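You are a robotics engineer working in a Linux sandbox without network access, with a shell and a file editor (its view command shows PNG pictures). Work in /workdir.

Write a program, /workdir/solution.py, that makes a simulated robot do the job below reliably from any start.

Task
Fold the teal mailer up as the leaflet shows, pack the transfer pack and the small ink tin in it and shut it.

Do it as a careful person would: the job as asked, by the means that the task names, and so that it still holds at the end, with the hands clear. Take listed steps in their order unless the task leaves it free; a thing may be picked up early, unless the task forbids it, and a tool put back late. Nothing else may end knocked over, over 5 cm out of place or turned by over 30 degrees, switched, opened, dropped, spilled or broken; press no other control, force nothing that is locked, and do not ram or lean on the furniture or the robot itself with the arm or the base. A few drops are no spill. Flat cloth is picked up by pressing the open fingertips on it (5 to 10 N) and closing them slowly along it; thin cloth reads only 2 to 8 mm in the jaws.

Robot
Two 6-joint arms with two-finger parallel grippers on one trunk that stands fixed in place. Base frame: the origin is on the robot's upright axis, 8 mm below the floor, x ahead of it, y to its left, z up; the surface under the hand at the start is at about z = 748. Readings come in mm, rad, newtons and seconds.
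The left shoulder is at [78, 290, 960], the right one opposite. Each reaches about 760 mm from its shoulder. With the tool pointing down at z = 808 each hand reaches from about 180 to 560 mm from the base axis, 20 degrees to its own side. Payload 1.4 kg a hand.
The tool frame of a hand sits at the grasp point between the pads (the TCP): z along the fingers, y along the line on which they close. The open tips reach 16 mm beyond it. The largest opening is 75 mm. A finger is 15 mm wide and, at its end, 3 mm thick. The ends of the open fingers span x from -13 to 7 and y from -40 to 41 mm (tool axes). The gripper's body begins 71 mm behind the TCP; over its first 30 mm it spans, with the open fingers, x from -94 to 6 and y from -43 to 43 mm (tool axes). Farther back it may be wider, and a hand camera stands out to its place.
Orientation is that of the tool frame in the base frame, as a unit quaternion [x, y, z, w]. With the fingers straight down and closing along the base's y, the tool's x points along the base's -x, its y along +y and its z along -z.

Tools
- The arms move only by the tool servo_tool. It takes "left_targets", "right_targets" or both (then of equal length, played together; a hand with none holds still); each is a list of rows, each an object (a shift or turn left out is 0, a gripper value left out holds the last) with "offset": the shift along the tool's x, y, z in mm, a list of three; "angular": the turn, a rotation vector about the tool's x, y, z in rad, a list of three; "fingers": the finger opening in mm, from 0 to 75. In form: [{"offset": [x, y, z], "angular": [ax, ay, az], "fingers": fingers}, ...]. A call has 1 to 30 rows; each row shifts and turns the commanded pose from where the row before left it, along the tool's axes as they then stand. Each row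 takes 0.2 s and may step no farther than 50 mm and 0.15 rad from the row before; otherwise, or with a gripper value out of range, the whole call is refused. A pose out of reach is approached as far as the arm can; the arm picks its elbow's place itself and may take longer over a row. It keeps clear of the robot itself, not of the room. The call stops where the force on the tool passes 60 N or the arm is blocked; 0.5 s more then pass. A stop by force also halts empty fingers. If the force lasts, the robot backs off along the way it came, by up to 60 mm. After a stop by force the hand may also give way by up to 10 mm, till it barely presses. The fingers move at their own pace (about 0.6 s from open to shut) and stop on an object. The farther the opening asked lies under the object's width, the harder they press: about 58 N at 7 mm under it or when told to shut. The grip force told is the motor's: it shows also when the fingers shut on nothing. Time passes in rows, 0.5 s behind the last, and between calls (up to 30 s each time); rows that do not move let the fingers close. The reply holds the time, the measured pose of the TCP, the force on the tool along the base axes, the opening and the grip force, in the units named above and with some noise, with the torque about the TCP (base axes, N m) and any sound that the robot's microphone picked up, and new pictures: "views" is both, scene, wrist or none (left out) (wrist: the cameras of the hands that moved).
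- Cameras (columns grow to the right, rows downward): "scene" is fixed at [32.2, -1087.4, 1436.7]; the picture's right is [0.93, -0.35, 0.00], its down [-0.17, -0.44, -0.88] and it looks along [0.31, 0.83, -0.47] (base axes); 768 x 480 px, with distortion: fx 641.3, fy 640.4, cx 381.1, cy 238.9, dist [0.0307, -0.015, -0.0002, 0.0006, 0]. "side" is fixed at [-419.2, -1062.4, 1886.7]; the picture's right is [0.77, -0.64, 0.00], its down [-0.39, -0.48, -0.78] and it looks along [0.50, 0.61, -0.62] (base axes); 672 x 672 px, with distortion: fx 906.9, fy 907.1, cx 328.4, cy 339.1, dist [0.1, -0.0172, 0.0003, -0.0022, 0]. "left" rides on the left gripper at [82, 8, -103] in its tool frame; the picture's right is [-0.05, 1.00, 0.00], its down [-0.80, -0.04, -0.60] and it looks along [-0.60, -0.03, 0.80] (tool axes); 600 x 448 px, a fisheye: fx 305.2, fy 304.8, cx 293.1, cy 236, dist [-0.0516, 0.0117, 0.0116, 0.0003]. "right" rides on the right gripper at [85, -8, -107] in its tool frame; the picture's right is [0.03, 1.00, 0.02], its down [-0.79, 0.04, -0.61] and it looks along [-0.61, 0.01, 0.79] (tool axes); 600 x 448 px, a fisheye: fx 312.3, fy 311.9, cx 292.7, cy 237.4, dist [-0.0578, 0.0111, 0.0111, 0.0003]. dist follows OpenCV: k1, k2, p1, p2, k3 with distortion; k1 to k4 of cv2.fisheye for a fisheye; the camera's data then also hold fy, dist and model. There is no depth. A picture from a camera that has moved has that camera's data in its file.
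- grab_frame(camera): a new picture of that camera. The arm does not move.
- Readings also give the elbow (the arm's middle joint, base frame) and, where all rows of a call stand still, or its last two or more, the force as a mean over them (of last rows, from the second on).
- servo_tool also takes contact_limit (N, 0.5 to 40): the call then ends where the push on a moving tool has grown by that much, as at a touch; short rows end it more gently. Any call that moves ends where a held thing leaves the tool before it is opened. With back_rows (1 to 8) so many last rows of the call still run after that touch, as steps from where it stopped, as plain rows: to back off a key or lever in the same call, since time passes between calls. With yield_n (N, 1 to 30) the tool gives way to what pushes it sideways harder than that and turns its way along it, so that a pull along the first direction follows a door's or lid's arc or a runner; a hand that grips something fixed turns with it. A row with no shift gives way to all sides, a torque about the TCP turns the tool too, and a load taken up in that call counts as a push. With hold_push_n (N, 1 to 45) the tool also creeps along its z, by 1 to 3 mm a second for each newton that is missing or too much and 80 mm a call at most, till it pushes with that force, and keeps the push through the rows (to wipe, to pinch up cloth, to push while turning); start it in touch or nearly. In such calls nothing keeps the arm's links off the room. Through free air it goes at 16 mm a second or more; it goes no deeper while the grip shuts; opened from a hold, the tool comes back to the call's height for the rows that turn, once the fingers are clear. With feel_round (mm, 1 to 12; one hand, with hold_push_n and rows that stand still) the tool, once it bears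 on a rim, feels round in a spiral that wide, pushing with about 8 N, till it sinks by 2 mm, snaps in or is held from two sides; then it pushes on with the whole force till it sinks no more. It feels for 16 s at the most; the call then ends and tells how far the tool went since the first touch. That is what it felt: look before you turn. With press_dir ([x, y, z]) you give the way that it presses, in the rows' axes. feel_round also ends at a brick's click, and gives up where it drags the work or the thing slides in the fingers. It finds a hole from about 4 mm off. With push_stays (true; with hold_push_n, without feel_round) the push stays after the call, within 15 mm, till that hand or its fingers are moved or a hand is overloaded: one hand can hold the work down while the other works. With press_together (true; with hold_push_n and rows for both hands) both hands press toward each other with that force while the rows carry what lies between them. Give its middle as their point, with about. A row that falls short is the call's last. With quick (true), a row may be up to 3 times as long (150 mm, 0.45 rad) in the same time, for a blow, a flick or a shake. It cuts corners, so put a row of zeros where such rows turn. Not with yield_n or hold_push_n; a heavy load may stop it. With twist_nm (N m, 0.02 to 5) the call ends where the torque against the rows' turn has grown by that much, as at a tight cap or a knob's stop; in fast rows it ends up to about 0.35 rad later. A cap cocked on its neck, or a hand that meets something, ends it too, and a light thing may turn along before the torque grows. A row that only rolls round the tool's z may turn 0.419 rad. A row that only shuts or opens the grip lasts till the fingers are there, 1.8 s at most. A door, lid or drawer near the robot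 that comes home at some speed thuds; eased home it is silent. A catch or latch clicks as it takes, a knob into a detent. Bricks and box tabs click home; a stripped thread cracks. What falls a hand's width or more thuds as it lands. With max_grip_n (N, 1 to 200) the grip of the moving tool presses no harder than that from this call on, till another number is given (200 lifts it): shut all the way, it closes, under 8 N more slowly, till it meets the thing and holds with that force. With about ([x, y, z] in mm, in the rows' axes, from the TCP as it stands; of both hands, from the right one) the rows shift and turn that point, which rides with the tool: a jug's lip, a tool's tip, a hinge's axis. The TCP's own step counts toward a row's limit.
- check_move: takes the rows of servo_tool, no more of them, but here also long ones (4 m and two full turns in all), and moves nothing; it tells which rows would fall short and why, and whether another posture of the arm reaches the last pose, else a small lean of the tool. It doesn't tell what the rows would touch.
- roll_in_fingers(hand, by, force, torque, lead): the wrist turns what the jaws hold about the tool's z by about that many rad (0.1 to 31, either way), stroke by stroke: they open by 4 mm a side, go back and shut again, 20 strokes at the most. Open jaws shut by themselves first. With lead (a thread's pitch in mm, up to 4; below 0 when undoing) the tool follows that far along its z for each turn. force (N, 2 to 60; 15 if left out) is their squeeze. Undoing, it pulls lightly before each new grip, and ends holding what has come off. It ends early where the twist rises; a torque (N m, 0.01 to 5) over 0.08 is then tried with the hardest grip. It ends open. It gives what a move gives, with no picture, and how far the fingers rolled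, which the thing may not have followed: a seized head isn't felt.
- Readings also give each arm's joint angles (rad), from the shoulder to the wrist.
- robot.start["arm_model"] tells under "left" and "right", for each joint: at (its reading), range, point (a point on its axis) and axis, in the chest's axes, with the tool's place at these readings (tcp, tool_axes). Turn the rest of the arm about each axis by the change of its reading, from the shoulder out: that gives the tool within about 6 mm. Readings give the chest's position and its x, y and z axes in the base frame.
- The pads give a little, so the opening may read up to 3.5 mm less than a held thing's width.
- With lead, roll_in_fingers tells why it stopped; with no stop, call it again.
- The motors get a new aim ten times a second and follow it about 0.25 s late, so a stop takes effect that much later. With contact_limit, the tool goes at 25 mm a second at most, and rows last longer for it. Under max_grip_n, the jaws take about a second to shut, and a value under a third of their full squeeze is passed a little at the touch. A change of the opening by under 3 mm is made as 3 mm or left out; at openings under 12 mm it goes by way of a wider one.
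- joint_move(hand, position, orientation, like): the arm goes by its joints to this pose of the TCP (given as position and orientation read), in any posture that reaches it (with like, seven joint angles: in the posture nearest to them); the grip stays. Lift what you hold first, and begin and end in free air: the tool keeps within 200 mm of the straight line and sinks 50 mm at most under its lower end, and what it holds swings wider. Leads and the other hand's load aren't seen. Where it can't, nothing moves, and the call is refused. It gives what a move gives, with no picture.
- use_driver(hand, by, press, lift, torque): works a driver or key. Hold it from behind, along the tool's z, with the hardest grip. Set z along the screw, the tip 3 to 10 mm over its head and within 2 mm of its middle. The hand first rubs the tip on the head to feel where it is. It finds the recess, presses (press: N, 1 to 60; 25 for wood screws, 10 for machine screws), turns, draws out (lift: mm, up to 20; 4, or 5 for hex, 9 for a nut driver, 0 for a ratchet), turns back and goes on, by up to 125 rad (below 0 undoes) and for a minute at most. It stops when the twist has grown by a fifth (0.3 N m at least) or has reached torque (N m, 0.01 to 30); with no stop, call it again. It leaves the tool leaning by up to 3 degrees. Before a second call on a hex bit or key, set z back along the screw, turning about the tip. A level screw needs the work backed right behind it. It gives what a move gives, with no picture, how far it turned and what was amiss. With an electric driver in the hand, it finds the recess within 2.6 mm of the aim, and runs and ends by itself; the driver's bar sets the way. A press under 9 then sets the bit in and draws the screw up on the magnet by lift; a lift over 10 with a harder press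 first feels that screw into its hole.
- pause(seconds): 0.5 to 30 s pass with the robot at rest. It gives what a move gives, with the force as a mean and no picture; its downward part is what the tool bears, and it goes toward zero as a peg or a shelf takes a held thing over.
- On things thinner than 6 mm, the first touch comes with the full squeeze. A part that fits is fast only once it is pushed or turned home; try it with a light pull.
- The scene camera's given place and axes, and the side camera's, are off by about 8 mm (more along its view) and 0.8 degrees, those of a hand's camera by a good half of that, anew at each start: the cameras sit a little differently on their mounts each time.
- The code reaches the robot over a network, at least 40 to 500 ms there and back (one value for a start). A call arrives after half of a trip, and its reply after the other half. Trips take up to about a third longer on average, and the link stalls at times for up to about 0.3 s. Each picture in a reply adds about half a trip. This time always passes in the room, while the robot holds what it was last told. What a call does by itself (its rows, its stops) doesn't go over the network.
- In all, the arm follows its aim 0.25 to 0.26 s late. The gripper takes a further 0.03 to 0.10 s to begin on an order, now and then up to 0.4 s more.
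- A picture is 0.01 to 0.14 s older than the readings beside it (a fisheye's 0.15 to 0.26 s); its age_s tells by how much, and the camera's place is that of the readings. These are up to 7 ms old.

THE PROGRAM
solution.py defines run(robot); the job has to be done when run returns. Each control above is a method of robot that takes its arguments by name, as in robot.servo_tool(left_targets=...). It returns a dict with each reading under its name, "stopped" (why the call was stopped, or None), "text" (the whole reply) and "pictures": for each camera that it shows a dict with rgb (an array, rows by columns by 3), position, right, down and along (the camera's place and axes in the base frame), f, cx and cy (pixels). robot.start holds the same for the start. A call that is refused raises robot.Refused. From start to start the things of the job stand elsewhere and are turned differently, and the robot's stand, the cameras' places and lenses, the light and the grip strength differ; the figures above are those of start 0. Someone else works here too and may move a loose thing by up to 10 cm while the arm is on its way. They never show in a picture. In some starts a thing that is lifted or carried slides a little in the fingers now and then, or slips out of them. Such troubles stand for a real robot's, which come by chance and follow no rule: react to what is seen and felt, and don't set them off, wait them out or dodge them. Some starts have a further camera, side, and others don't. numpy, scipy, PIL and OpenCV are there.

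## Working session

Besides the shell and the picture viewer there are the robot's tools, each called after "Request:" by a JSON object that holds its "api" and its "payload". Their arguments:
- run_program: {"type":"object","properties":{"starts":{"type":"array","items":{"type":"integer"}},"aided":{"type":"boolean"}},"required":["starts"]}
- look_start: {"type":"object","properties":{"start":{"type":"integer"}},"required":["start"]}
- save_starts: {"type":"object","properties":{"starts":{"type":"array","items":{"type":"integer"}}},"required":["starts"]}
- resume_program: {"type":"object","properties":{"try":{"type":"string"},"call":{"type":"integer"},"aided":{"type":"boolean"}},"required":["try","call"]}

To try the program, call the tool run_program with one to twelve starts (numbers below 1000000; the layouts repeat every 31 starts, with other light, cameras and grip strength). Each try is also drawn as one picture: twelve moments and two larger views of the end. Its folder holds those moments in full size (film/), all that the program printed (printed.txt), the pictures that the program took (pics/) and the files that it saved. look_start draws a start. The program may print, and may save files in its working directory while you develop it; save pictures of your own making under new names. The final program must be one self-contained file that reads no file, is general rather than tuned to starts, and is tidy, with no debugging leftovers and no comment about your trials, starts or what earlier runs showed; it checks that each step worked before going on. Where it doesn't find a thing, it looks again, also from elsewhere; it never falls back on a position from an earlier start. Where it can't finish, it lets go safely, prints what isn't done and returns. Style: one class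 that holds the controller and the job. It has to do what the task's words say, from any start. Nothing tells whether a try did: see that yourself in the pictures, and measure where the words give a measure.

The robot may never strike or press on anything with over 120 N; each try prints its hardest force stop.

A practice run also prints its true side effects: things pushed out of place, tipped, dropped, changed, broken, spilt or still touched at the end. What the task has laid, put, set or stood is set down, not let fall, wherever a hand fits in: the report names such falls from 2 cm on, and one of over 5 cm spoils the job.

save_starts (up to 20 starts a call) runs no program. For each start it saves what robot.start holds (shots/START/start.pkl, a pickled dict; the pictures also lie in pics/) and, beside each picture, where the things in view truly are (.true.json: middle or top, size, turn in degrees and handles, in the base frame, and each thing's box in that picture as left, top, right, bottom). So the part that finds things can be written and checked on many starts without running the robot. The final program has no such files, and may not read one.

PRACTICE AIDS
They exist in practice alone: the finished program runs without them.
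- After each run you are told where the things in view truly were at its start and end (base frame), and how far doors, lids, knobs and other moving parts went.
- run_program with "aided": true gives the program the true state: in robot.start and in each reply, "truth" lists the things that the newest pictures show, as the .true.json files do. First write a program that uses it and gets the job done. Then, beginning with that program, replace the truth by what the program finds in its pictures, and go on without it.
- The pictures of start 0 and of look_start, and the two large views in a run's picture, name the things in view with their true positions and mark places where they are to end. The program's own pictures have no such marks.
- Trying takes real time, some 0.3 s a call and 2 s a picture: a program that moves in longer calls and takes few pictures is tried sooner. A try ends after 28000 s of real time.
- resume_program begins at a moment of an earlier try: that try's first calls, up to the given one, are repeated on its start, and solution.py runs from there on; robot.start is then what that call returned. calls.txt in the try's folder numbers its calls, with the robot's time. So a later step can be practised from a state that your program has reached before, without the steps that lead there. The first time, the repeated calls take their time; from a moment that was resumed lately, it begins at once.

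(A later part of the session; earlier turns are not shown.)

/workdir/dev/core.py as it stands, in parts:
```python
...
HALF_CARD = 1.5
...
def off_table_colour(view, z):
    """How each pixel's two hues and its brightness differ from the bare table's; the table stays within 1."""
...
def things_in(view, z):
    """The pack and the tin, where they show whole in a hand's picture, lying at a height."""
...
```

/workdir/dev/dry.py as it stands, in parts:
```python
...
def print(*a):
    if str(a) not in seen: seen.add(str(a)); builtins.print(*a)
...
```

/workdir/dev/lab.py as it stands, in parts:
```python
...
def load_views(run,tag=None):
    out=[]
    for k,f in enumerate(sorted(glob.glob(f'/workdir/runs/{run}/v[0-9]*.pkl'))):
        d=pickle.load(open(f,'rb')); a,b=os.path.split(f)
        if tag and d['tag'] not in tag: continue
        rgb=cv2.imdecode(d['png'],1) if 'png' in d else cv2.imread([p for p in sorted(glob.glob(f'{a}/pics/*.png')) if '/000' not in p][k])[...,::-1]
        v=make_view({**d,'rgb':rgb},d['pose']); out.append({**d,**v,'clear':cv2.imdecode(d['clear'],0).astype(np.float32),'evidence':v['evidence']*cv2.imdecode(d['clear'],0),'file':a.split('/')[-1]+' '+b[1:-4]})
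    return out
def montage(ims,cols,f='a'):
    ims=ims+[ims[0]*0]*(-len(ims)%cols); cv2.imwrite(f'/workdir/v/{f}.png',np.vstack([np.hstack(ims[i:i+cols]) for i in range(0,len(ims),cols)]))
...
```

```bash
cd /workdir && cat dev/lab.py dev/whole.py dev/place.py dev/mk.sh L S; cat src/p7_job.py; ls runs/116_start20 | head -50; cat runs/116_start20/printed.txt | cut -c1-200 | head -40
```

```text
import os,pickle,time,glob,traceback
os.system('/workdir/dev/mk.sh')
from core import *
np.set_printoptions(suppress=True,linewidth=200,precision=1)
NAMES={'back':'back wall','front':'front wall','lid':'lid','tuck':'tuck flap'}; SH={'back':'B','front':'F','lid':'lid','tuck':'tuck'}
for sd in HANDS:
    for n,t,k in(('back ear','back ear','be'),('front ear','front ear','fe'),('outer','outer wall','o'),('top','wall top','t'),('inner','inner wall','i'),('wing','lid wing','w')):
        NAMES[f'{sd} {n}']=f'{sd} {t}'; SH[f'{sd} {n}']=sd[0].upper()+k
KEYS=set(pickle.load(open('/workdir/shots/8/start.pkl','rb')))|{'truth','stopped','text','pictures'}
class Spy:
    def __init__(s,robot,lab): s._r=robot; s.lab=lab; s.start=robot.start; s.Refused=robot.Refused
    def __getattr__(s,n):
        f=getattr(s._r,n)
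        def g(**k):
            s.lab.calls+=1; r=f(**k)
            if r.get('pictures'): s.rgb=list(r['pictures'].values())[0]['rgb']
            if 'truth' in r and r.get('pictures'): s.lab.truth.update({t['name']:{**t,'call':s.lab.calls} for t in r['truth']})
            for key in r:
                if key not in KEYS and not any(w in key for w in('joints allow','mean force','taken','stops so far')): s.lab.log('   KEY',key,r[key])
            return r
        return g
class Lab(MailerJob):
    def __init__(s,robot,resume=None):
        s.logf=open('log.txt','w'); s.shots=[]; s.calls=0; s.truth={}; s.t0=time.time()
        if resume:
            s.__dict__.update(pickle.load(open(glob.glob(f'/workdir/runs/{resume}.pkl')[0],'rb'))); s.robot=Spy(robot,s); s.views=[]; s.failures=(RuntimeError,robot.Refused); s.things=getattr(s,'things',{}); s.source=getattr(s,'source',None); D=getattr(s,'done',set()); s.packed=getattr(s,'packed',D&{PACK,TIN}); s.locked=getattr(s,'locked',{k for h in HANDS if h+' wall' in D for k in s.squared(h)}); s.angles.update(dict.fromkeys(s.locked,89.6)); s.leeway=LEEWAY; s.target=getattr(s,'target',flat_pose(390,0,s.floor[2,3],-90)); s.droop=getattr(s,'droop',{h:np.zeros(6) for h in HANDS})
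            s.goal={h:g._replace(push=g.push*np.ones(3)) for h,g in s.goal.items()}
        else: super().__init__(Spy(robot,s))
    def log(s,*a): print(*a,file=s.logf,flush=True)
    def save(s,name,say=1):
        pickle.dump({k:v for k,v in s.__dict__.items() if k not in('robot','logf','shots','t0','auto','peek','show','nmove','zoom','views','failures')},open(name+'.pkl','wb')); say and s.log('SAVED',name,'call',s.calls,'clock',s.reply['clock'],'real',round(time.time()-s.t0))
    clicks=0; last={}; auto=None; zoom=0; show=(); nmove=0
    def move(s,*a,**k):
        try: super().move(*a,**k)
        finally:
            if s.auto:
                f=[f for f in traceback.extract_stack() if f.name not in('move','go')][-1]; s.nmove+=1
                s.peek(f'{s.nmove} {f.name}',s.auto,show=s.show=='all' or s.nmove in s.show)
    def own(s,h): return apply(inv(s.floor),s.tip(h)[:3,3])*[SIDE[h],1,1]
    def true_floor(s):
        m=s.truth['teal mailer']; return flat_pose(*m['centre'],m['yaw'])
    def anchor(s): s.world=s.floor@inv(s.true_floor())
    def cheat(s):
        z=s.floor[2,3]; s.floor=s.world@s.true_floor(); s.floor[2,3]=z
        s.angles.update({k:s.truth['teal mailer '+n]['now'] for k,n in NAMES.items() if 'teal mailer '+n in s.truth})
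    def shot(s,im,tag):
        im=cv2.resize(im,(480,360),interpolation=cv2.INTER_AREA); cv2.putText(im,tag,(5,20),0,.6,(0,0,255),2); s.shots.append(im)
        S=s.shots+[s.shots[0]*0]*(-len(s.shots)%4); cv2.imwrite('m.png',np.vstack([np.hstack(S[i:i+4]) for i in range(0,len(S),4)]))
    def peek(s,tag,cams=('scene',),show=True):
        T={}
        for c in cams:
            r=s.robot.grab_frame(camera=c); T.update({t['name']:t for t in r.get('truth',[])}); p=r['pictures'][c]; im=p['rgb'][...,::-1]
            if c in('scene','side'):
                u=project(p,apply(s.floor,[0,30,80]),camera_pose(p)); w=520*p['f']/np.linalg.norm(s.floor[:3,3]-p['position'])
                im=cv2.warpAffine(im,np.array([[w/480,0,u[0]-w/2],[0,w/480,u[1]-w*3/8]]),(480,360),flags=cv2.INTER_CUBIC|cv2.WARP_INVERSE_MAP)
            elif s.zoom:
                u=project(p,apply(s.read_pose(c),[0,0,0]),camera_pose(p)); w=s.zoom
                im=cv2.warpAffine(im,np.array([[w/480,0,u[0]-w/2],[0,w/480,u[1]-w*3/8]]),(480,360),flags=cv2.INTER_CUBIC|cv2.WARP_INVERSE_MAP)
            if show: s.shot(im,tag)
        a=' '.join(f"{SH[k]}={T['teal mailer '+n]['now']:.0f}" for k,n in NAMES.items() if 'teal mailer '+n in T and abs(T['teal mailer '+n]['now']-s.last.get(k,0))>1.6 and not s.last.update({k:T['teal mailer '+n]['now']}))
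        m=T.get('teal mailer'); mm=''
        if m and hasattr(s,'world'):
            d=inv(s.floor)@s.world@s.true_floor(); mm=f"box{d[:3,3].round().astype(int)} yaw{yaw_of(d):.0f} tilt{m['tilt']}"
        s.log(tag,'|',a,'|',mm,*[f"{h[0]}{s.own(h).round().astype(int)} e{(s.floor[:3,:3].T@(s.tip(h)-s.goal[h].pose)[:3,3]*[SIDE[h],1,1]).round().astype(int)} f{(s.floor[:3,:3].T@s.reply[h+'_contact_force']*[SIDE[h],1,1]).round().astype(int)} w{s.width(h):.0f} g{s.reply[h+'_grasp_force']:.0f}" for h in HANDS if s.own(h)[2]<280])
def on(name,p,**a):
    A=dict.fromkeys(PANELS,0.); A.update({k.replace('_',' '):v for k,v in a.items()}); return apply(panel_poses(np.eye(4),A)[name],p)
def traced(name,after=None):
    f=getattr(Lab,name)
    if f.__name__=='g': return
    def g(s,*a,**k):
        try: return f(s,*a,**k)
        finally: after(s,name,*a)
    setattr(Lab,name,g)
def place_log(s,name,*a):
    m=s.truth['teal mailer']
    s.log(name,*[SEATS[list(x),:3].astype(int).tolist() if isinstance(x,tuple) else x for x in a[:1]],'est',s.floor[:3,3].round(),round(yaw_of(s.floor)),'true',np.array(m['centre']),m['yaw'],*[f"{n[-4:]}{t.centre[:2].round()}{(t.centre-s.truth[n]['centre'])[:2].round()}" for n,t in s.things.items() if n in s.truth and name!='slide'])
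def _view(s,name):
    v=MailerJob.view(s,name); tag=[f.name for f in traceback.extract_stack() if f.name not in('_view','g','sight','<listcomp>')][-1]
    pickle.dump(dict({k:x for k,x in v.items() if k not in('rgb','chroma','teal','clear')},clear=cv2.imencode('.png',v['clear'].astype(np.uint8))[1],truth=dict(s.truth),floor=s.floor,angles=dict(s.angles),world=getattr(s,'world',None),tag=tag,tip=s.tip(name),png=cv2.imencode('.png',s.robot.rgb)[1]),open(f'v{s.calls:03d}_{name}.pkl','wb')); return v
Lab.view=_view
def load_views(run,tag=None):
    out=[]
    for k,f in enumerate(sorted(glob.glob(f'/workdir/runs/{run}/v[0-9]*.pkl'))):
        d=pickle.load(open(f,'rb')); a,b=os.path.split(f)
        if tag and d['tag'] not in tag: continue
        rgb=cv2.imdecode(d['png'],1) if 'png' in d else cv2.imread([p for p in sorted(glob.glob(f'{a}/pics/*.png')) if '/000' not in p][k])[...,::-1]
        v=make_view({**d,'rgb':rgb},d['pose']); out.append({**d,**v,'clear':cv2.imdecode(d['clear'],0).astype(np.float32),'evidence':v['evidence']*cv2.imdecode(d['clear'],0),'file':a.split('/')[-1]+' '+b[1:-4]})
    return out
def montage(ims,cols,f='a'):
    ims=ims+[ims[0]*0]*(-len(ims)%cols); cv2.imwrite(f'/workdir/v/{f}.png',np.vstack([np.hstack(ims[i:i+cols]) for i in range(0,len(ims),cols)]))
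def guarded(f):
    def run(robot):
        try: f(robot)
        except Exception as e: print(repr(e)[:300],repr(e.__context__ or "")[:150],[(x.name,x.lineno) for x in traceback.extract_tb(e.__traceback__) if x.name not in('g','go','move','mv','p2')][1:],file=sys.stdout if hasattr(robot,'lab') else open('err.txt','w'))
    return run
import sys
def truth_line(s):
    a=' '.join(f"{SH[k]}={s.truth['teal mailer '+n]['now']:.0f}" for k,n in NAMES.items() if 'teal mailer '+n in s.truth and abs(s.truth['teal mailer '+n]['now']-s.last.get(k,0))>2.6 and not s.last.update({k:s.truth['teal mailer '+n]['now']}))
    d=inv(s.floor)@s.world@s.true_floor(); return f"{a} | box{d[:2,3].round().astype(int)} yaw{yaw_of(d):.0f} "
def cheat_measure(s,views,*a,**k):
    s.log([f.name for f in traceback.extract_stack() if f.name not in('look','cheat_measure','g')][-1],s.calls,truth_line(s)); s.cheat(); s.save(f'c{s.calls}',0)

def _measure(s,*a):
    tag=[f.name for f in traceback.extract_stack() if f.name not in('look','look_at_side','_measure','g')][-1]
    try: MailerJob.measure(s,*a)
    except RuntimeError: tag+=' LOST'; raise
    finally:
        if s.truth:
            if not hasattr(s,'world'): s.anchor()
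            e=' '.join(f"{SH[k]}{s.angles[k]-s.truth['teal mailer '+n]['now']:+.0f}" for k,n in NAMES.items() if 'teal mailer '+n in s.truth and s.truth['teal mailer '+n].get('call',0)>=s.calls-1 and abs(s.angles[k]-s.truth['teal mailer '+n]['now'])>5)
            s.log(tag,s.calls,truth_line(s),e and 'ERR '+e,f"{s.fit['share']:.2f}" if s.fit['share']<.8 else '')
        else:
            s.log(tag,s.calls,' '.join(f"{SH[k]}={s.angles[k]:.0f}" for k in NAMES if abs(s.angles[k]-s.last.get(k,0))>4 and not s.last.update({k:s.angles[k]})),f"{s.fit['share']:.2f}" if s.fit['share']<.8 else '')
        s.save(f'c{s.calls}',0)
Lab.measure=_measure
import core
def _track(*a): Lab.fit=track(*a); return Lab.fit
core.track=_track
def draw_fit(v,floor,angles,cam=None):
    im=np.clip(v['rgb'][...,::-1]*1.25,0,255).astype(np.uint8).copy(); v={**v,'pose':v['pose'] if cam is None else cam}
    n,l,uv,nm,kind=outline_in(v,panel_poses(floor,angles)); off=find_edges(v,uv,nm,kind,2)
    for p,o,k in zip(uv,off,kind): cv2.circle(im,(int(p[0]),int(p[1])),1,(0,255,0) if np.isfinite(o) else (0,0,255) if k!=SHADE_STEP else (255,0,255),-1)
    cv2.putText(im,v['file'],(5,20),0,.5,(0,0,255),1); return im
def true_state(v):
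    m=v['truth']['teal mailer']; F=v['world']@flat_pose(*m['centre'],m['yaw']); F[2,3]=v['floor'][2,3]
    return F,{**v['angles'],**{k:v['truth']['teal mailer '+n]['now'] for k,n in NAMES.items() if 'teal mailer '+n in v['truth']}}

def _attempt(s,parts,step,*a):
    s.log('>>',step.__name__,*[x for x in a if isinstance(x,str)]); MailerJob.attempt(s,parts,step,*a)
    if step.__name__=='put_in': s.log('filled',s.filled(),*[apply(inv(s.true_floor()),s.truth[n]['centre']).round() for n in(PACK,TIN) if n in s.truth])
def _recover(s,e):
    s.log('TROUBLE',s.calls,str(e)[:150],[f'{x.name}:{x.lineno}' for x in traceback.extract_tb(e.__traceback__) if x.name not in('g','go','move','mv','p2','attempt')]); s.troubles=getattr(s,'troubles',0)+1
    if s.troubles>s.patience: raise SystemError('too many troubles')
    MailerJob.recover(s,e)
Lab.patience=2
Lab.attempt=_attempt; Lab.recover=_recover
def stepwise(name):
    """split the moves made directly by a method into one move a stance"""
    go=MailerJob.go
    def g(s,hand,*st,**k):
        if sys._getframe(1).f_code.co_name!=name: return go(s,hand,*st,**k)
        for x in st: go(s,hand,x,**k)
    Lab.go=g
def stepbraced(name):
    br=MailerJob.braced
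    def g(s,hand,st,*a):
        if sys._getframe(1).f_code.co_name!=name: return br(s,hand,st,*a)
        for x in st: br(s,hand,[x],*a)
    Lab.braced=g
def fine(s,keys=('front','back','right outer','right top','right inner','right front ear','right back ear'),hand='right'):
    def pk(tag,cams=('scene',),show=True):
        lg=s.log; s.log=lambda *a:None; Lab.peek(s,tag,cams,show); del s.log
        if hasattr(s,'dry'): return
        h=hand; s.log(tag,*[f"{SH[k]}{s.truth['teal mailer '+NAMES[k]]['now']:.1f}"+'?'*(s.truth['teal mailer '+NAMES[k]]['call']<=s.calls-len(cams)) for k in keys],s.own(h).round().astype(int),f"f{(s.floor[:3,:3].T@s.reply[h+'_contact_force']*[SIDE[h],1,1]).round().astype(int)} w{s.width(h):.0f} g{s.reply[h+"_grasp_force"]:.0f}")
    s.peek=pk
import sys; sys.path.insert(0,'/workdir/dev')
from lab import *
@guarded
def run(robot):
    def short(s,name,*a): s.log({'slide':f"slide{a and a[0]}>{s.floor[:2,3].astype(int)}{yaw_of(s.floor):.0f}",'find_blank':f"={s.floor[:2,3].astype(int)}{yaw_of(s.floor):.0f}",'seat_tabs':f"tabs@{getattr(s,'top',0):.0f}"}.get(name,name))
    for n in('slide','find_blank','set_aside','rake','lift_side','seat_tabs','roll_side','press_side'): traced(n,short)
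    go=MailerJob.go
    def g(s,h,*st,**k):
        if k.get('bearing') and st[-1].push.any(): s.top=-st[-1].push[2]
        go(s,h,*st,**k)
    Lab.go=g
    Lab(robot).run()
import sys; sys.path.insert(0,'/workdir/dev')
from lab import *
@guarded
def run(robot):
    def short(s,name,*a): s.log({'slide':f"slide{a and a[0]}>{s.floor[:2,3].astype(int)}{yaw_of(s.floor):.0f}",'find_blank':f"={s.floor[:2,3].astype(int)}{yaw_of(s.floor):.0f}"}.get(name,name))
    for n in('slide','find_blank','set_aside','rake'): traced(n,short)
    mv=Lab.move
    def move(s,*a,**k):
        mv(s,*a,**k); f=sys._getframe(1)
        if f.f_code.co_name=='slide' and s.goal['left'].push.any():
            L=f.f_locals; o=[]
            for h in HANDS:
                e=(s.tip(h)-s.goal[h].pose)[:3,3]; d=unit((s.goal[OTHER[h]].pose-s.goal[h].pose)[:3,3]); u=L['onward'](h)[L.get('stage',[0])[-1]]
                o.append(f"{h[0]} r{s.homeward(h,s.goal[h].pose[:3,3])[1]:.0f} lag{-e@u:.0f} in{e@d:.0f} z{e[2]+L['height'][h]:.1f} d{L['drag'][h]:.1f}")
            s.log(*o)
    Lab.move=move
    s=Lab(robot); s.survey(); s.place_blank()
#!/bin/bash
cd /workdir; cat src/p*.py > dev/core.py
#!/bin/bash
rm -f /workdir/v/m.png; for d in $(ls -d /workdir/runs/* | sort | tail -${1:-1}); do echo ${d##*/}; sed -E 's/ tilt0//; s/ w0 g[0-9]+//g; s/ g-?0\b//g; s/ [A-Za-z]+=-?1\b//g; s/\[ +/[/g; s/ +/ /g; s/ yaw-?0 / /; s/([0-9])\.([] ])/\1\2/g' $d/log.txt; tail -5 $d/printed.txt; cat $d/err.txt 2>/dev/null; cp $d/m.png /workdir/v/m.png 2>/dev/null; done
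#!/usr/bin/env python3
"""compact step log of the last n runs"""
import sys,glob,re,os
a=sys.argv[1] if len(sys.argv)>1 else '1'
for d in (sorted(glob.glob('/workdir/runs/*'))[-int(a):] if a.isdigit() and len(a)<3 else sorted(glob.glob('/workdir/runs/'+a))):
    out=[]
    for l in open(d+'/log.txt'):
        l=re.sub(r' +',' ',l.strip()); l=re.sub(r'\[ ','[',l); l=re.sub(r' yaw-?[01]\b','',l); l=re.sub(r'\| box\[-?[0-3] -?[0-3]\]','',l); l=re.sub(r'(\d)\.([] ])',r'\1\2',l)
        l=re.sub(r'^(attempt|hold|fold_side|raise_front|tuck_in) ','@',l).replace('KEY heard ','').replace('; the commanded pose is now the measured one','').replace('the held thing ','').replace(' hand)',')')
        l=re.sub(r' +',' ',l).strip()
        if 'stops so far' in l: continue
        if re.fullmatch(r'@\d+',l) and len(sys.argv)<3: continue
        out.append(l)
    o=' '.join(out)
    for x,y in(('>> crease ','>'),('>> ','>'),('left','L'),('right','R'),('transfer ',''),('small ink ',''),('find_mailer ','f@')): o=o.replace(x,y)
    if len(sys.argv)<3:
        cut=[m.start() for m in re.finditer('TROUBLE|>fold_side|>bring|>set_aside',o)]
        c0=o.find('>calibrate')
        if cut and 0<=c0<cut[0] and o[c0:cut[0]].count('>')<=11 and o[cut[0]:cut[0]+2]=='>f': o=o[:c0]+'(flat ok) '+o[cut[0]:]
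    print('##',d.split('/')[-1],o[:1500]); print(*open(d+'/printed.txt').read().splitlines()[-1:],open(d+'/err.txt').read() if os.path.exists(d+'/err.txt') else '')

    def shut(self, hand):
        if self.angles["tuck"] < 45:
            self.crease_tuck(hand)
        else:
            self.steady(OTHER[hand])
            self.go(hand, self.stance(hand, (130, -20, 235), aim(0, 32, 0), 60), slack=60)
        if self.angles["lid"] < 68:
            self.tuck_in(hand)
        self.press_lid(hand)

    # ---------------------------------------------------------- the whole job

    def handle(self):
        """A hand and its stance for pinching something that stands upright on the mailer, if anything does."""
        for hand in HANDS:
            if f"{hand} outer" in self.locked:
                return hand, self.on_wall(hand, 44)
        if self.angles["front"] > UPRIGHT:
            hand = HANDS[int(self.floor[1, 3] < 0)]
            tool = rot([(90 - self.angles["front"]) * DEG, 0, 0]) @ aim(0, 15, 0)
            return hand, self.stance(hand, placed("front", (40, -98, 0), self.angles), tool, 44)
        for hand in HANDS:
            angle = self.angles[f"{hand} wing"]
            if angle > UPRIGHT:
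                tool = rot([0, (90 - angle) * DEG, 0]) @ aim(-90, 35, -90)
                return hand, self.stance(hand, placed("right wing", (120, 185, 0), {"right wing": angle}), tool, 44)

    def bring_back(self):
        """Drags the mailer back to its work place; while it is flat, slides it there."""
        if not self.handle():
            self.find_blank()
            return self.place_blank()
        hand, stance = self.handle()
        self.park(OTHER[hand])
        self.pinch(hand, stance, grip=25)
        self.target[2, 3] = self.floor[2, 3]
        there = Stance(self.target @ inv(self.floor) @ stance.pose, 0, stance.push)
        self.go(hand, raised(self.goal[hand], 4), raised(there, 4), there, step=14, slack=30)
        self.floor = self.target.copy()

    def filled(self):
        """How much of the box's floor, in square mm, the last pictures show covered by something that isn't teal."""
        points = apply(self.floor, np.mgrid[-84:85:4, -48:49:4, 14:15].reshape(3, -1).T)
        poses, votes = panel_poses(self.floor, self.angles), 0
        for view in self.views:
            shown = card_depth(poses, view["pose"][:3, 3], points) > 1
            votes = votes + shown * sample(view["evidence"], project(view, points))
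        return 16 * np.sum(votes < -0.5)

    def pack(self, name, x, aside):
        before = self.filled()
        for _ in range(TRIES):
            self.attempt((), self.put_in, name, x, aside)
            if self.filled() > before + 700:
                return self.packed.add(name)

    def open_steps(self):
        """What is still to do, in order: for each step its name, the parts that it moves, its method and arguments."""
        angles = self.angles
        unrolled = [hand for hand in ("right", "left") if f"{hand} outer" not in self.locked]
        clear = distance_from(draw_blank([self.floor, self.target])) - 50
        for name in self.in_way(clear + 25) if unrolled else ():
            yield f"move the {name} out of the way", (), self.set_aside, name, clear
        if angles["lid"] < 68 and self.astray() > (self.leeway if self.handle() else 35):
            yield "bring the mailer within reach", (), self.bring_back
        for hand in HANDS:
            if angles["back"] < 15 and angles[f"{hand} wing"] < UPRIGHT:
                yield f"crease the lid's {hand} wing", [f"{hand} wing"], self.crease, hand, "wing"
        if angles["front"] < UPRIGHT and max(angles[f"{hand} front ear"] for hand in HANDS) < 60:
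            parts = ["front", "right front ear", "left front ear"]
            yield "raise the front wall", parts, self.lift_front if angles["front"] < 15 else self.raise_front, "right"
        for hand in unrolled[::-1]:
            if angles[f"{hand} front ear"] < (UPRIGHT if angles["back"] < 15 else 55) and angles[f"{hand} outer"] < 15:
                yield f"turn the {hand} front ear in", [f"{hand} front ear"], self.turn_ear, hand
        for hand in HANDS:
            if angles["back"] < 15 and angles[f"{hand} back ear"] < UPRIGHT:
                yield f"turn the {hand} back ear in", [f"{hand} back ear"], self.crease, hand, "back ear"
        for hand in unrolled:
            yield f"roll the {hand} wall over the ears", ["back", "front", f"{hand} wall"], self.fold_side, hand
        for name, x, aside in ((PACK, -30, 0), (TIN, 52, 6)):
            if name not in self.packed:
                yield f"put the {name} in", (), self.pack, name, x, aside
        if angles["lid"] < 86:
            yield "shut the lid", ["lid"], self.shut, "left"

    def find_mailer(self, parts):
        """Looks for the mailer from high up, whatever has become of it, and then from near by."""
        for turn, named in ((40, parts), (10, parts), (45, FOLD_CHOICES), (-25, FOLD_CHOICES)):
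            with suppress(*self.failures):
                self.look_out(turn, turn)
                self.measure(HANDS, named)
                return self.look(at=named)
        raise RuntimeError("the mailer was lost from sight")

    def attempt(self, parts, step, *arguments):
        """Takes a step, and then looks at what has come of it."""
        self.leeway = LEEWAY
        try:
            step(*arguments)
            self.look(at=parts)
        except self.failures as trouble:
            if "reach" in str(trouble):
                self.leeway = LEEWAY / 3
            self.recover(trouble)
            self.find_mailer(parts)
        self.spot(self.views)

    def work(self):
        taken = []
        while step := next(self.open_steps(), None):
            if taken.count(step[0]) > TRIES:
                raise RuntimeError(f"it didn't work to {step[0]}")
            taken.append(step[0])
            self.attempt(*step[1:])

    def run(self):
        try:
            self.survey()
            self.place_blank()
            self.attempt((), self.calibrate)
            self.work()
            print("The mailer is folded, packed and shut.")
        except self.failures as trouble:
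            left = ["the whole job"] if self.target is None else [step[0] for step in self.open_steps()]
            print(f"Giving up: {trouble}. Not done: {'; '.join(left)}.")
        self.release()


def run(robot):
    MailerJob(robot).run()
calls.txt
film
film.png
log.txt
pics
printed.txt
solution.py
v005_left.pkl
v006_right.pkl
v009_left.pkl
v010_right.pkl
v013_left.pkl
v014_right.pkl
v017_left.pkl
v018_right.pkl
v021_left.pkl
v024_left.pkl
v025_right.pkl
v028_left.pkl
v031_left.pkl
v032_right.pkl
v035_left.pkl
v038_left.pkl
v039_right.pkl
v042_left.pkl
v045_left.pkl
v046_right.pkl
v049_left.pkl
v052_left.pkl
v053_right.pkl
v056_left.pkl
v064_left.pkl
v065_right.pkl
v068_left.pkl
v071_left.pkl
v072_right.pkl
v075_left.pkl
v078_left.pkl
v079_right.pkl
v082_left.pkl
v085_left.pkl
v086_right.pkl
v089_left.pkl
v092_left.pkl
v093_right.pkl
v096_left.pkl
v099_left.pkl
v100_right.pkl
v103_left.pkl
v111_left.pkl
Trying again: the transfer pack wasn't found under the hand.
Trying again: the transfer pack wasn't found under the hand.
SystemError('too many troubles') RuntimeError("the transfer pack wasn't found under the hand") [('run', 17), ('place_blank', 1361), ('_recover', 133)]
```

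```bash
cd /tmp && cat > /workdir/dev/t19.py <<'E'
import sys; sys.path.insert(0,'/workdir/dev')
from lab import *
run=sys.argv[1]; calls=[int(x) for x in sys.argv[2].split(',')]
V=[v for v in load_views(run) if int(v['file'].split()[1].split('_')[0]) in calls]
ims=[]
for v in V:
    z=v['floor'][2,3]-HALF_CARD
    f=things_in(v,z); print(v['file'],v['tag'],{k:[(t.centre[:2].round(),round(t.length),round(t.width)) for t in x] for k,x in f.items()})
    im=np.clip(v['rgb'][...,::-1],0,255).astype(np.uint8).copy()
    o=np.linalg.norm(off_table_colour(v,z),axis=2)
    m=np.clip(o*100,0,255).astype(np.uint8); m=np.dstack([m,m,np.where(o>1.05,255,m).astype(np.uint8)])
    cv2.putText(im,v['file'],(5,20),0,.5,(0,0,255),1)
    ims+=[cv2.resize(x,(480,358)) for x in(im,m)]
montage(ims,4)
E
python3 /workdir/dev/t19.py 116_start20 5,9,21,28; cat /workdir/runs/116_start20/log.txt | cut -c1-200
```

```text
set_aside
TROUBLE 56 the transfer pack wasn't found under the hand ['place_blank:1357', 'set_aside:1263', 'pick:1210']
=[514  13]37
set_aside
TROUBLE 103 the transfer pack wasn't found under the hand ['place_blank:1357', 'set_aside:1263', 'pick:1210']
=[514  13]37
set_aside
TROUBLE 150 the transfer pack wasn't found under the hand ['place_blank:1357', 'set_aside:1263', 'pick:1210']Traceback (most recent call last):
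  File "/workdir/dev/t19.py", line 7, in <module>
    z=v['floor'][2,3]-HALF_CARD
      ~~~~~~~~~~^^^^^
TypeError: 'NoneType' object is not subscriptable
```

```bash
cd /tmp && sed -i "s/    z=v\['floor'\]\[2,3\]-HALF_CARD/    z=(v['floor'] if v['floor'] is not None else V[-1]['floor'])[2,3]-HALF_CARD/" /workdir/dev/t19.py && python3 /workdir/dev/t19.py 116_start20 5,9,21,28 && echo ok
```

```text
116_start20 005_left survey {'transfer pack': [(array([657., 241.]), 109, 69)]}
116_start20 009_left survey {}
116_start20 021_left pick {}
116_start20 028_left pick {}
ok
```

View /workdir/v/a.png

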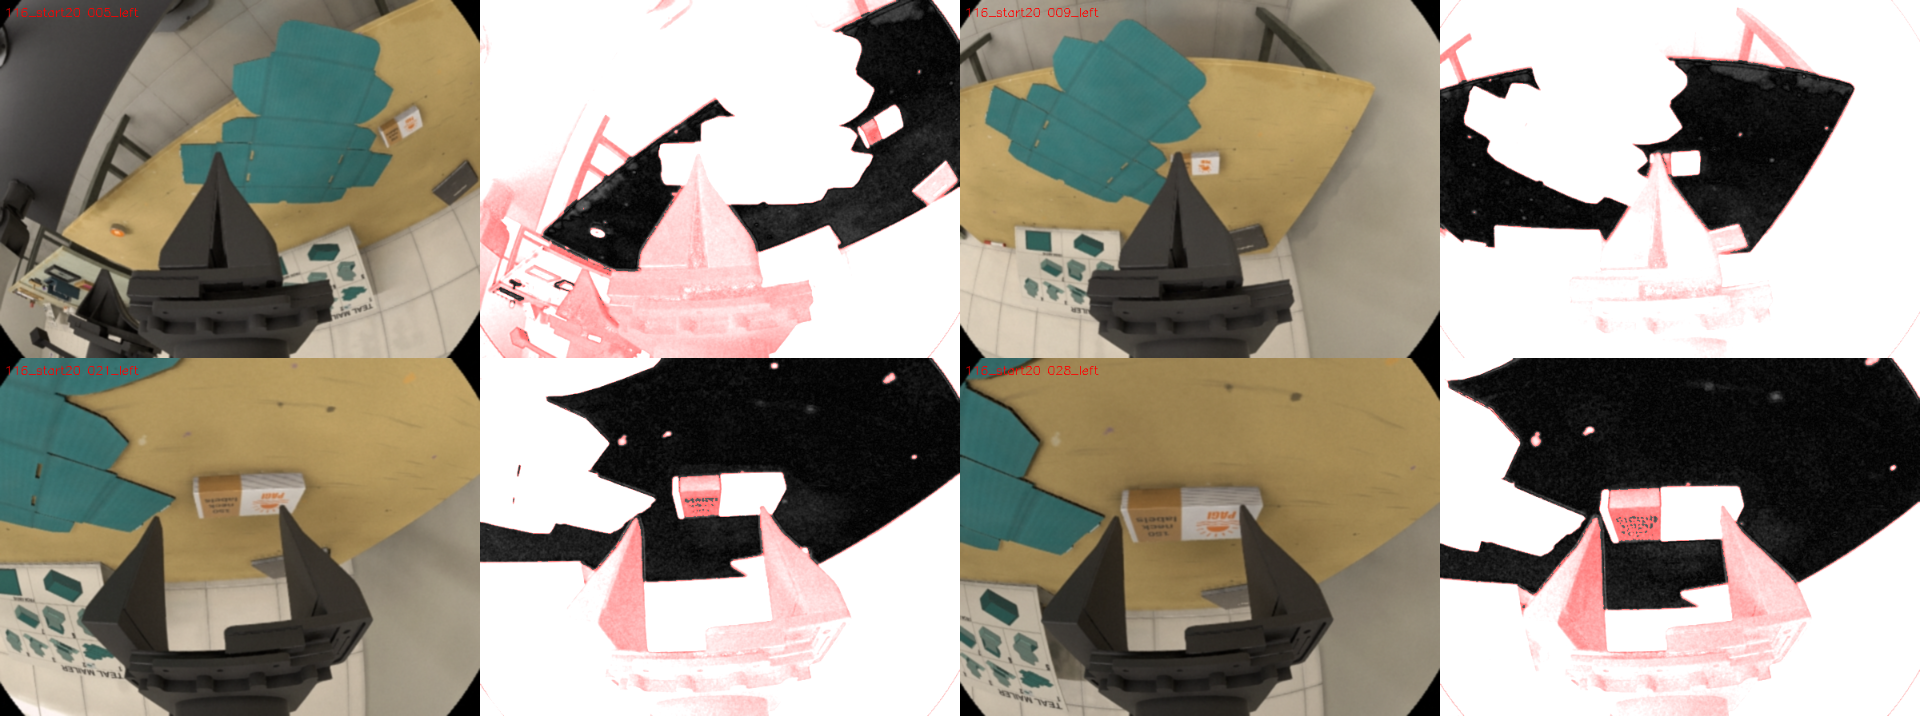

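```bash
cd /tmp && python3 - <<'E'
import sys; sys.path.insert(0,'/workdir/dev')
from lab import *
V=load_views('113_start9',('survey','search','pick'))
print([(v['file'].split()[1],v['tag']) for v in V if 'right' in v['file']])
E
python3 /workdir/dev/t19.py 113_start9 6,10,14,18 && echo ok
```

```text
[('006_right', 'survey'), ('010_right', 'survey'), ('014_right', 'survey'), ('018_right', 'survey'), ('496_right', 'search'), ('504_right', 'search'), ('511_right', 'search'), ('518_right', 'search'), ('522_right', 'search'), ('526_right', 'search'), ('530_right', 'search'), ('534_right', 'search'), ('538_right', 'search'), ('542_right', 'search'), ('546_right', 'search'), ('550_right', 'search'), ('568_right', 'search'), ('572_right', 'search'), ('576_right', 'search'), ('580_right', 'search'), ('584_right', 'search'), ('588_right', 'search'), ('592_right', 'search'), ('596_right', 'search'), ('600_right', 'search')]
113_start9 006_right survey {}
113_start9 010_right survey {}
113_start9 014_right survey {}
113_start9 018_right survey {}
ok
```

```bash
cd /workdir && cat src/p3_motion.py
```

```text
# ------------------------------------------------------------------ the job

Stance = namedtuple("Stance", "pose opening push")    # the fingertips' pose, the gap between them, their force
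SIDE = {"left": -1, "right": 1}
OTHER = {"left": "right", "right": "left"}
MOST_STRAIN = 0.26                                    # rad that a joint's aim may lie beyond its place
TABLE_Z, TABLE_Z_SPREAD = 742.0, 8.0
WORK_X = 400.0                                        # how far ahead of the robot the mailer is handiest
LEEWAY = 17.0                                         # how far it may stray from there
THING_GRIP = 14.0
TAB_FORCES = (24, 26, 30, 38, 45, 51, 51)             # the pushes that are tried in turn on a side wall's tabs
UPRIGHT = 73.0                                        # degrees from which a flap or wall counts as standing
TRIES = 5
# Where the cameras look from: the left hand's turn, the right hand's, and their roll.
LOOKOUTS = ((45, 45, 0), (5, 5, 0), (-45, -45, 0), (20, 20, -85), (20, 20, 0), (72, -15, 0), (20, -70, 0), (-70, 20, 0), (-15, 72, 0))
FRONT = flat_pose(0, 0, 0, -90)                       # the base frame, turned like the mailer at work


def pushing(stance, factor):
    return stance._replace(push=factor * stance.push)


def raised(stance, height):
    return Stance(shift(z=height) @ stance.pose, stance.opening, np.zeros(3))


def drawn_back(stance, by):
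    return Stance(stance.pose @ shift(z=-by), stance.opening, np.zeros(3))


def moved(stance, by):
    return stance._replace(pose=shift(*by) @ stance.pose)


def unpack(hand, stance):
    """A stance as numbers to go straight between: place, lean, the camera's heading, opening, push."""
    across = np.cross(-UP, stance.pose[:3, 2])
    lean = unit(across) * np.arctan2(np.linalg.norm(across), -stance.pose[2, 2])
    home = -140 * SIDE[hand]
    side = home + wrap(yaw_of(rot(-lean) @ stance.pose[:3, :3]) - home)
    return np.r_[stance.pose[:3, 3], lean, side, stance.opening, stance.push]


class MailerJob:
    """Drives both arms and does the job. A step that goes wrong raises RuntimeError."""

    def __init__(self, robot):
        self.robot = robot
        self.reply = robot.start
        self.chain = {hand: arm_chain(robot.start, hand) for hand in HANDS}
        self.errors = {hand: ERROR_MEAN.copy() for hand in HANDS}
        self.mount = {hand: inv(self.read_pose(hand)) @ camera_pose(robot.start["pictures"][hand]) for hand in HANDS}
        self.droop = {hand: np.zeros(6) for hand in HANDS}
        self.command, self.aimed, self.lag, self.goal = {}, {}, {}, {}
        for hand in HANDS:
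            self.take_over(hand)
        self.failures = (RuntimeError, robot.Refused)
        self.views, self.sightings, self.placements, self.things = [], [], [], {}
        self.floor = self.target = self.ground = self.room = self.source = None
        self.angles, self.clicks, self.leeway, self.locked, self.packed = dict(FLAT), 0, LEEWAY, set(), set()

    # ---------------------------------------------------------- moving

    def read_pose(self, hand):
        turn = Rotation.from_quat(self.reply[f"{hand}_orientation"]).as_matrix()
        return pose(turn, self.reply[f"{hand}_position"]) @ TIP

    def joints(self, hand):
        free = {**self.chain[hand], "range": self.chain[hand]["range"] + (-1, 1)}
        return inverse(free, self.read_pose(hand), np.array(self.reply[f"{hand}_joint angles"])[JOINTS])[0]

    def tip(self, hand):
        return true_tip(self.chain[hand], self.errors[hand], self.joints(hand))

    def width(self, hand):
        return self.reply[f"{hand}_gripper_width"]

    def take_over(self, hand):
        """Goes on from where the arm has got to."""
        self.command[hand], self.aimed[hand], self.lag[hand] = self.read_pose(hand), self.joints(hand), np.zeros(6)
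        self.goal[hand] = Stance(self.tip(hand), self.width(hand), np.zeros(3))

    def stance(self, hand, point, tool, opening=0, finger=0, push=(0, 0, 0), frame=None):
        """A stance given for the right hand in the mailer's frame; the left hand gets its mirror image.

        With finger (1 or -1, along the tool's y) the point is that finger's tip, else the middle.
        """
        mirror = (self.floor if frame is None else frame) @ np.diag([SIDE[hand], 1, 1, 1])
        local = pose(tool, point) @ shift(y=-finger * opening / 2)
        return Stance(mirror @ local @ np.diag([1, SIDE[hand], 1, 1]), opening, mirror[:3, :3] @ push)

    def swung(self, hand, point, turn):
        """A hand's present stance, turned about a point by a rotation vector in degrees; both as for the right hand."""
        mirror, goal = self.floor @ np.diag([SIDE[hand], 1, 1, 1]) @ shift(*point), self.goal[hand]
        return goal._replace(pose=mirror @ pose(rot(np.multiply(turn, DEG)), (0, 0, 0)) @ inv(mirror) @ goal.pose)

    def solve(self, hand, target, q):
        """The motor angles near q that truly put the fingertips at a pose, and by how much they miss it."""
        chain, errors = self.chain[hand], self.errors[hand]
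        error = joint_error(chain, errors, q)
        links, miss = inverse({**chain, "range": chain["range"] + error[:, None]}, inv(twist(errors[10:16])) @ target, q + error)
        return links - joint_error(chain, errors, links - joint_error(chain, errors, links)), miss

    def posture(self, hand, target, near, slack, lead):
        """Motor angles for a pose, with the hand leant by a few degrees if the arm's length or the trunk asks for that."""
        for lean in sorted(np.linspace(-9, 9, 13), key=abs):
            q, miss = self.solve(hand, pose(rot([0, lean * DEG, 0]) @ target[:3, :3], target[:3, 3]), near)
            if miss <= slack and not meets_trunk(self.chain[hand], q + lead):
                return q
        raise RuntimeError(f"the {hand} hand can't reach {target[:3, 3].round()}")

    def homeward(self, hand, point):
        """The heading from a point to a hand's shoulder, and how far that is."""
        x, y, _ = self.chain[hand]["point"][0] - point
        return np.arctan2(y, x) / DEG, np.hypot(x, y)

    def easy_posture(self, hand, stance):
        """Joint angles well within their ranges, with the arm turned toward a stance."""
        chain, home = self.chain[hand], self.homeward(hand, stance.pose[:3, 3])[0]
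        easy = pose(aim(home, 15, home), chain["point"][0] * (1, 1, 0) - 380 * heading(home) + 880 * UP)
        return inverse(chain, easy, chain["at"], 60)[0]

    def plan(self, hand, stances, slack, bearing):
        """For each stance a servo row, allowing for the joints' friction and softness, and the arm's state after it."""
        chain, q, lag, command = self.chain[hand], self.aimed[hand], self.lag[hand], self.command[hand]
        (_, opening, push), rows = self.goal[hand], []
        for stance, following in zip(stances, stances[1:] + stances[-1:]):
            before, q = q, self.posture(hand, stance.pose, q, slack, lag + self.droop[hand])
            tip, points, axes = forward(chain, q)
            give = np.cross(axes, apply(tip, (0, 0, -bearing)) - points) / STIFFNESS[:, None]
            lag = np.clip(lag + 2 * (q - before) + 0.5 * give @ (stance.push - push), -FRICTION_LAG, FRICTION_LAG)
            strain = give @ stance.push
            while np.abs(strain).max() > (0.05 if meets_trunk(chain, q + strain) else MOST_STRAIN):
                strain *= 0.97
            step = TIP @ inv(command) @ forward(chain, q + lag + strain + self.droop[hand])[0] @ inv(TIP)
            step = blend(np.eye(4), step, 1 / max(1, np.linalg.norm(step[:3, 3]) / 49, np.linalg.norm(rotvec(step)) / 0.148))
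            command, push = command @ inv(TIP) @ step @ TIP, stance.push
            row, change = {"offset": step[:3, 3].tolist(), "angular": rotvec(step).tolist()}, abs(stance.opening - opening)
            if change >= 4 or (change > 0.5 and following.opening == stance.opening):
                opening = row["fingers"] = float(np.clip(stance.opening, 0, 75))
            rows.append((row, (q, lag, command, stance)))
        return rows

    def play(self, plans, options):
        """Sends the hands' planned rows. Returns how many of them were run and, if not all, why."""
        done, trouble, count = 0, "", max(map(len, plans.values()))
        while done < count and not trouble:
            targets = {f"{hand}_targets": [row for row, _ in plan[done:done + 30]] for hand, plan in plans.items()}
            self.reply = self.robot.servo_tool(**targets, **options)
            self.clicks += str(self.reply.get("heard")).count("click")
            trouble = self.reply["stopped"] or "; ".join(f"{key}: {why}" for key, why in self.reply.items() if "out of reach" in key)
            last = re.search(r"row (\d+)", trouble)
            done = min(count, done + (int(last[1]) if last else 30))
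            for hand, plan in plans.items():
                self.aimed[hand], self.lag[hand], self.command[hand], self.goal[hand] = plan[done - 1][1]
        return done, trouble

    def move(self, paths, step=35, sliding=3, slack=5, bearing=0, **options):
        """Takes one or both hands through their stances, together and on straight lines.

        sliding: how often to go on when the robot stops because card has slid between the fingers;
        slack: by how much the arm may fall short of a pose; bearing: how far behind the fingertips the hand pushes.
        """
        dense = {hand: [self.goal[hand]] for hand in paths}
        for k in range(max(map(len, paths.values()))):
            legs = {hand: (dense[hand][-1], path[min(k, len(path) - 1)]) for hand, path in paths.items()}
            ends = {hand: [unpack(hand, stance) for stance in leg] for hand, leg in legs.items()}
            count = 1 + int(max(max(np.linalg.norm(d[:3]) / step, (np.linalg.norm(d[3:6]) + abs(d[6]) * DEG) / 0.125,
                                    abs(d[7]) / min(step, 20), np.linalg.norm(d[8:]) / 3)
                                for d in (b - a for a, b in ends.values())))
            for hand, (a, b) in ends.items():
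                dense[hand] += [Stance(pose(rot(x[3:6]) @ aim(x[6]), x[:3]), x[7], x[8:])
                                for x in np.linspace(a, b, count + 1)[1:-1]] + [legs[hand][1]]
        done, trouble = self.play({hand: self.plan(hand, stances[1:], slack, bearing) for hand, stances in dense.items()}, options)
        if self.reply["stopped"] and trouble:
            rest = {hand: dense[hand][done:] if hand in paths else [self.goal[hand]] for hand in HANDS}
            for hand in HANDS:
                self.take_over(hand)
            if sliding and "left the tool" in trouble:
                return self.move(rest, step, sliding - 1, slack, bearing)
        elif trouble:
            for hand in paths:
                self.command[hand] = self.read_pose(hand) @ inv(forward(self.chain[hand], self.aimed[hand])[0]) @ self.command[hand]
            if all(float(mm) < 10 and float(rad) < 0.1 for mm, rad in re.findall(r"by ([\d.]+) mm and ([\d.]+) rad", trouble)):
                return self.move({hand: stances[done + 1:] for hand, stances in dense.items()}, step, sliding, slack, bearing)
        if trouble:
            raise RuntimeError(f"a move was cut short ({trouble})")

    def go(self, hand, *stances, **options):
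        self.move({hand: stances}, **options)

    def jump(self, hand, stance):
        """Goes to a stance in free air by the joints, which also makes the commanded pose known exactly."""
        q = self.solve(hand, stance.pose, self.easy_posture(hand, stance))[0]
        command = forward(self.chain[hand], q)[0]
        self.reply = self.robot.joint_move(hand=hand, position=(command @ inv(TIP))[:3, 3].tolist(),
                                           orientation=Rotation.from_matrix(command[:3, :3]).as_quat().tolist())
        self.aimed[hand], self.lag[hand], self.command[hand] = q, np.zeros(6), command
        self.goal[hand] = stance._replace(opening=self.goal[hand].opening)

    def lookout(self, hand, turn=25, roll=0):
        """High over the table, by so many degrees toward the other hand, looking away from the shoulder or aside."""
        point = np.array([300, 60, 1000]) + 260 * heading(90 + turn)
        return self.stance(hand, point, aim(turn + roll - 90, 12, turn - 90), frame=FRONT)

    def travel(self, hand, stance):
        """Goes to a stance in free air by a way that stays high till the hand is nearly over it."""
        home, reach = self.homeward(hand, stance.pose[:3, 3])
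        over = max(0, reach - 440) * heading(home) + np.clip((self.goal[hand].pose - stance.pose)[2, 3], 0, 120) * UP
        self.go(hand, *[moved(stance, over)][:int(over[2] > 20)], stance, step=36, slack=120)

    def park(self, hand):
        self.go(hand, self.lookout(hand, 0), slack=80)

    def release(self):
        """Eases off, lets go, and lifts both hands clear of everything, from wherever they have got to."""
        with suppress(*self.failures):
            self.move({hand: [Stance(self.tip(hand), self.goal[hand].opening, np.zeros(3))] for hand in HANDS}, slack=200)
        if self.source:
            with suppress(*self.failures):
                self.put_back()
        for hand in sorted(HANDS, key=lambda h: -self.goal[h].pose[2, 3]):
            self.goal[hand] = self.goal[hand]._replace(opening=self.width(hand))
            opened = self.goal[hand]._replace(opening=min(75, self.width(hand) + 24))
            back = drawn_back(opened, 45)
            with suppress(*self.failures):
                self.move({hand: [opened, opened, back, raised(back, max(0, 990 - back.pose[2, 3]))]}, 25, slack=200, max_grip_n=200)
            with suppress(*self.failures):
                self.jump(hand, self.lookout(hand, 10))

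    def recover(self, trouble):
        print(f"Trying again: {trouble}.")
        self.release()
```

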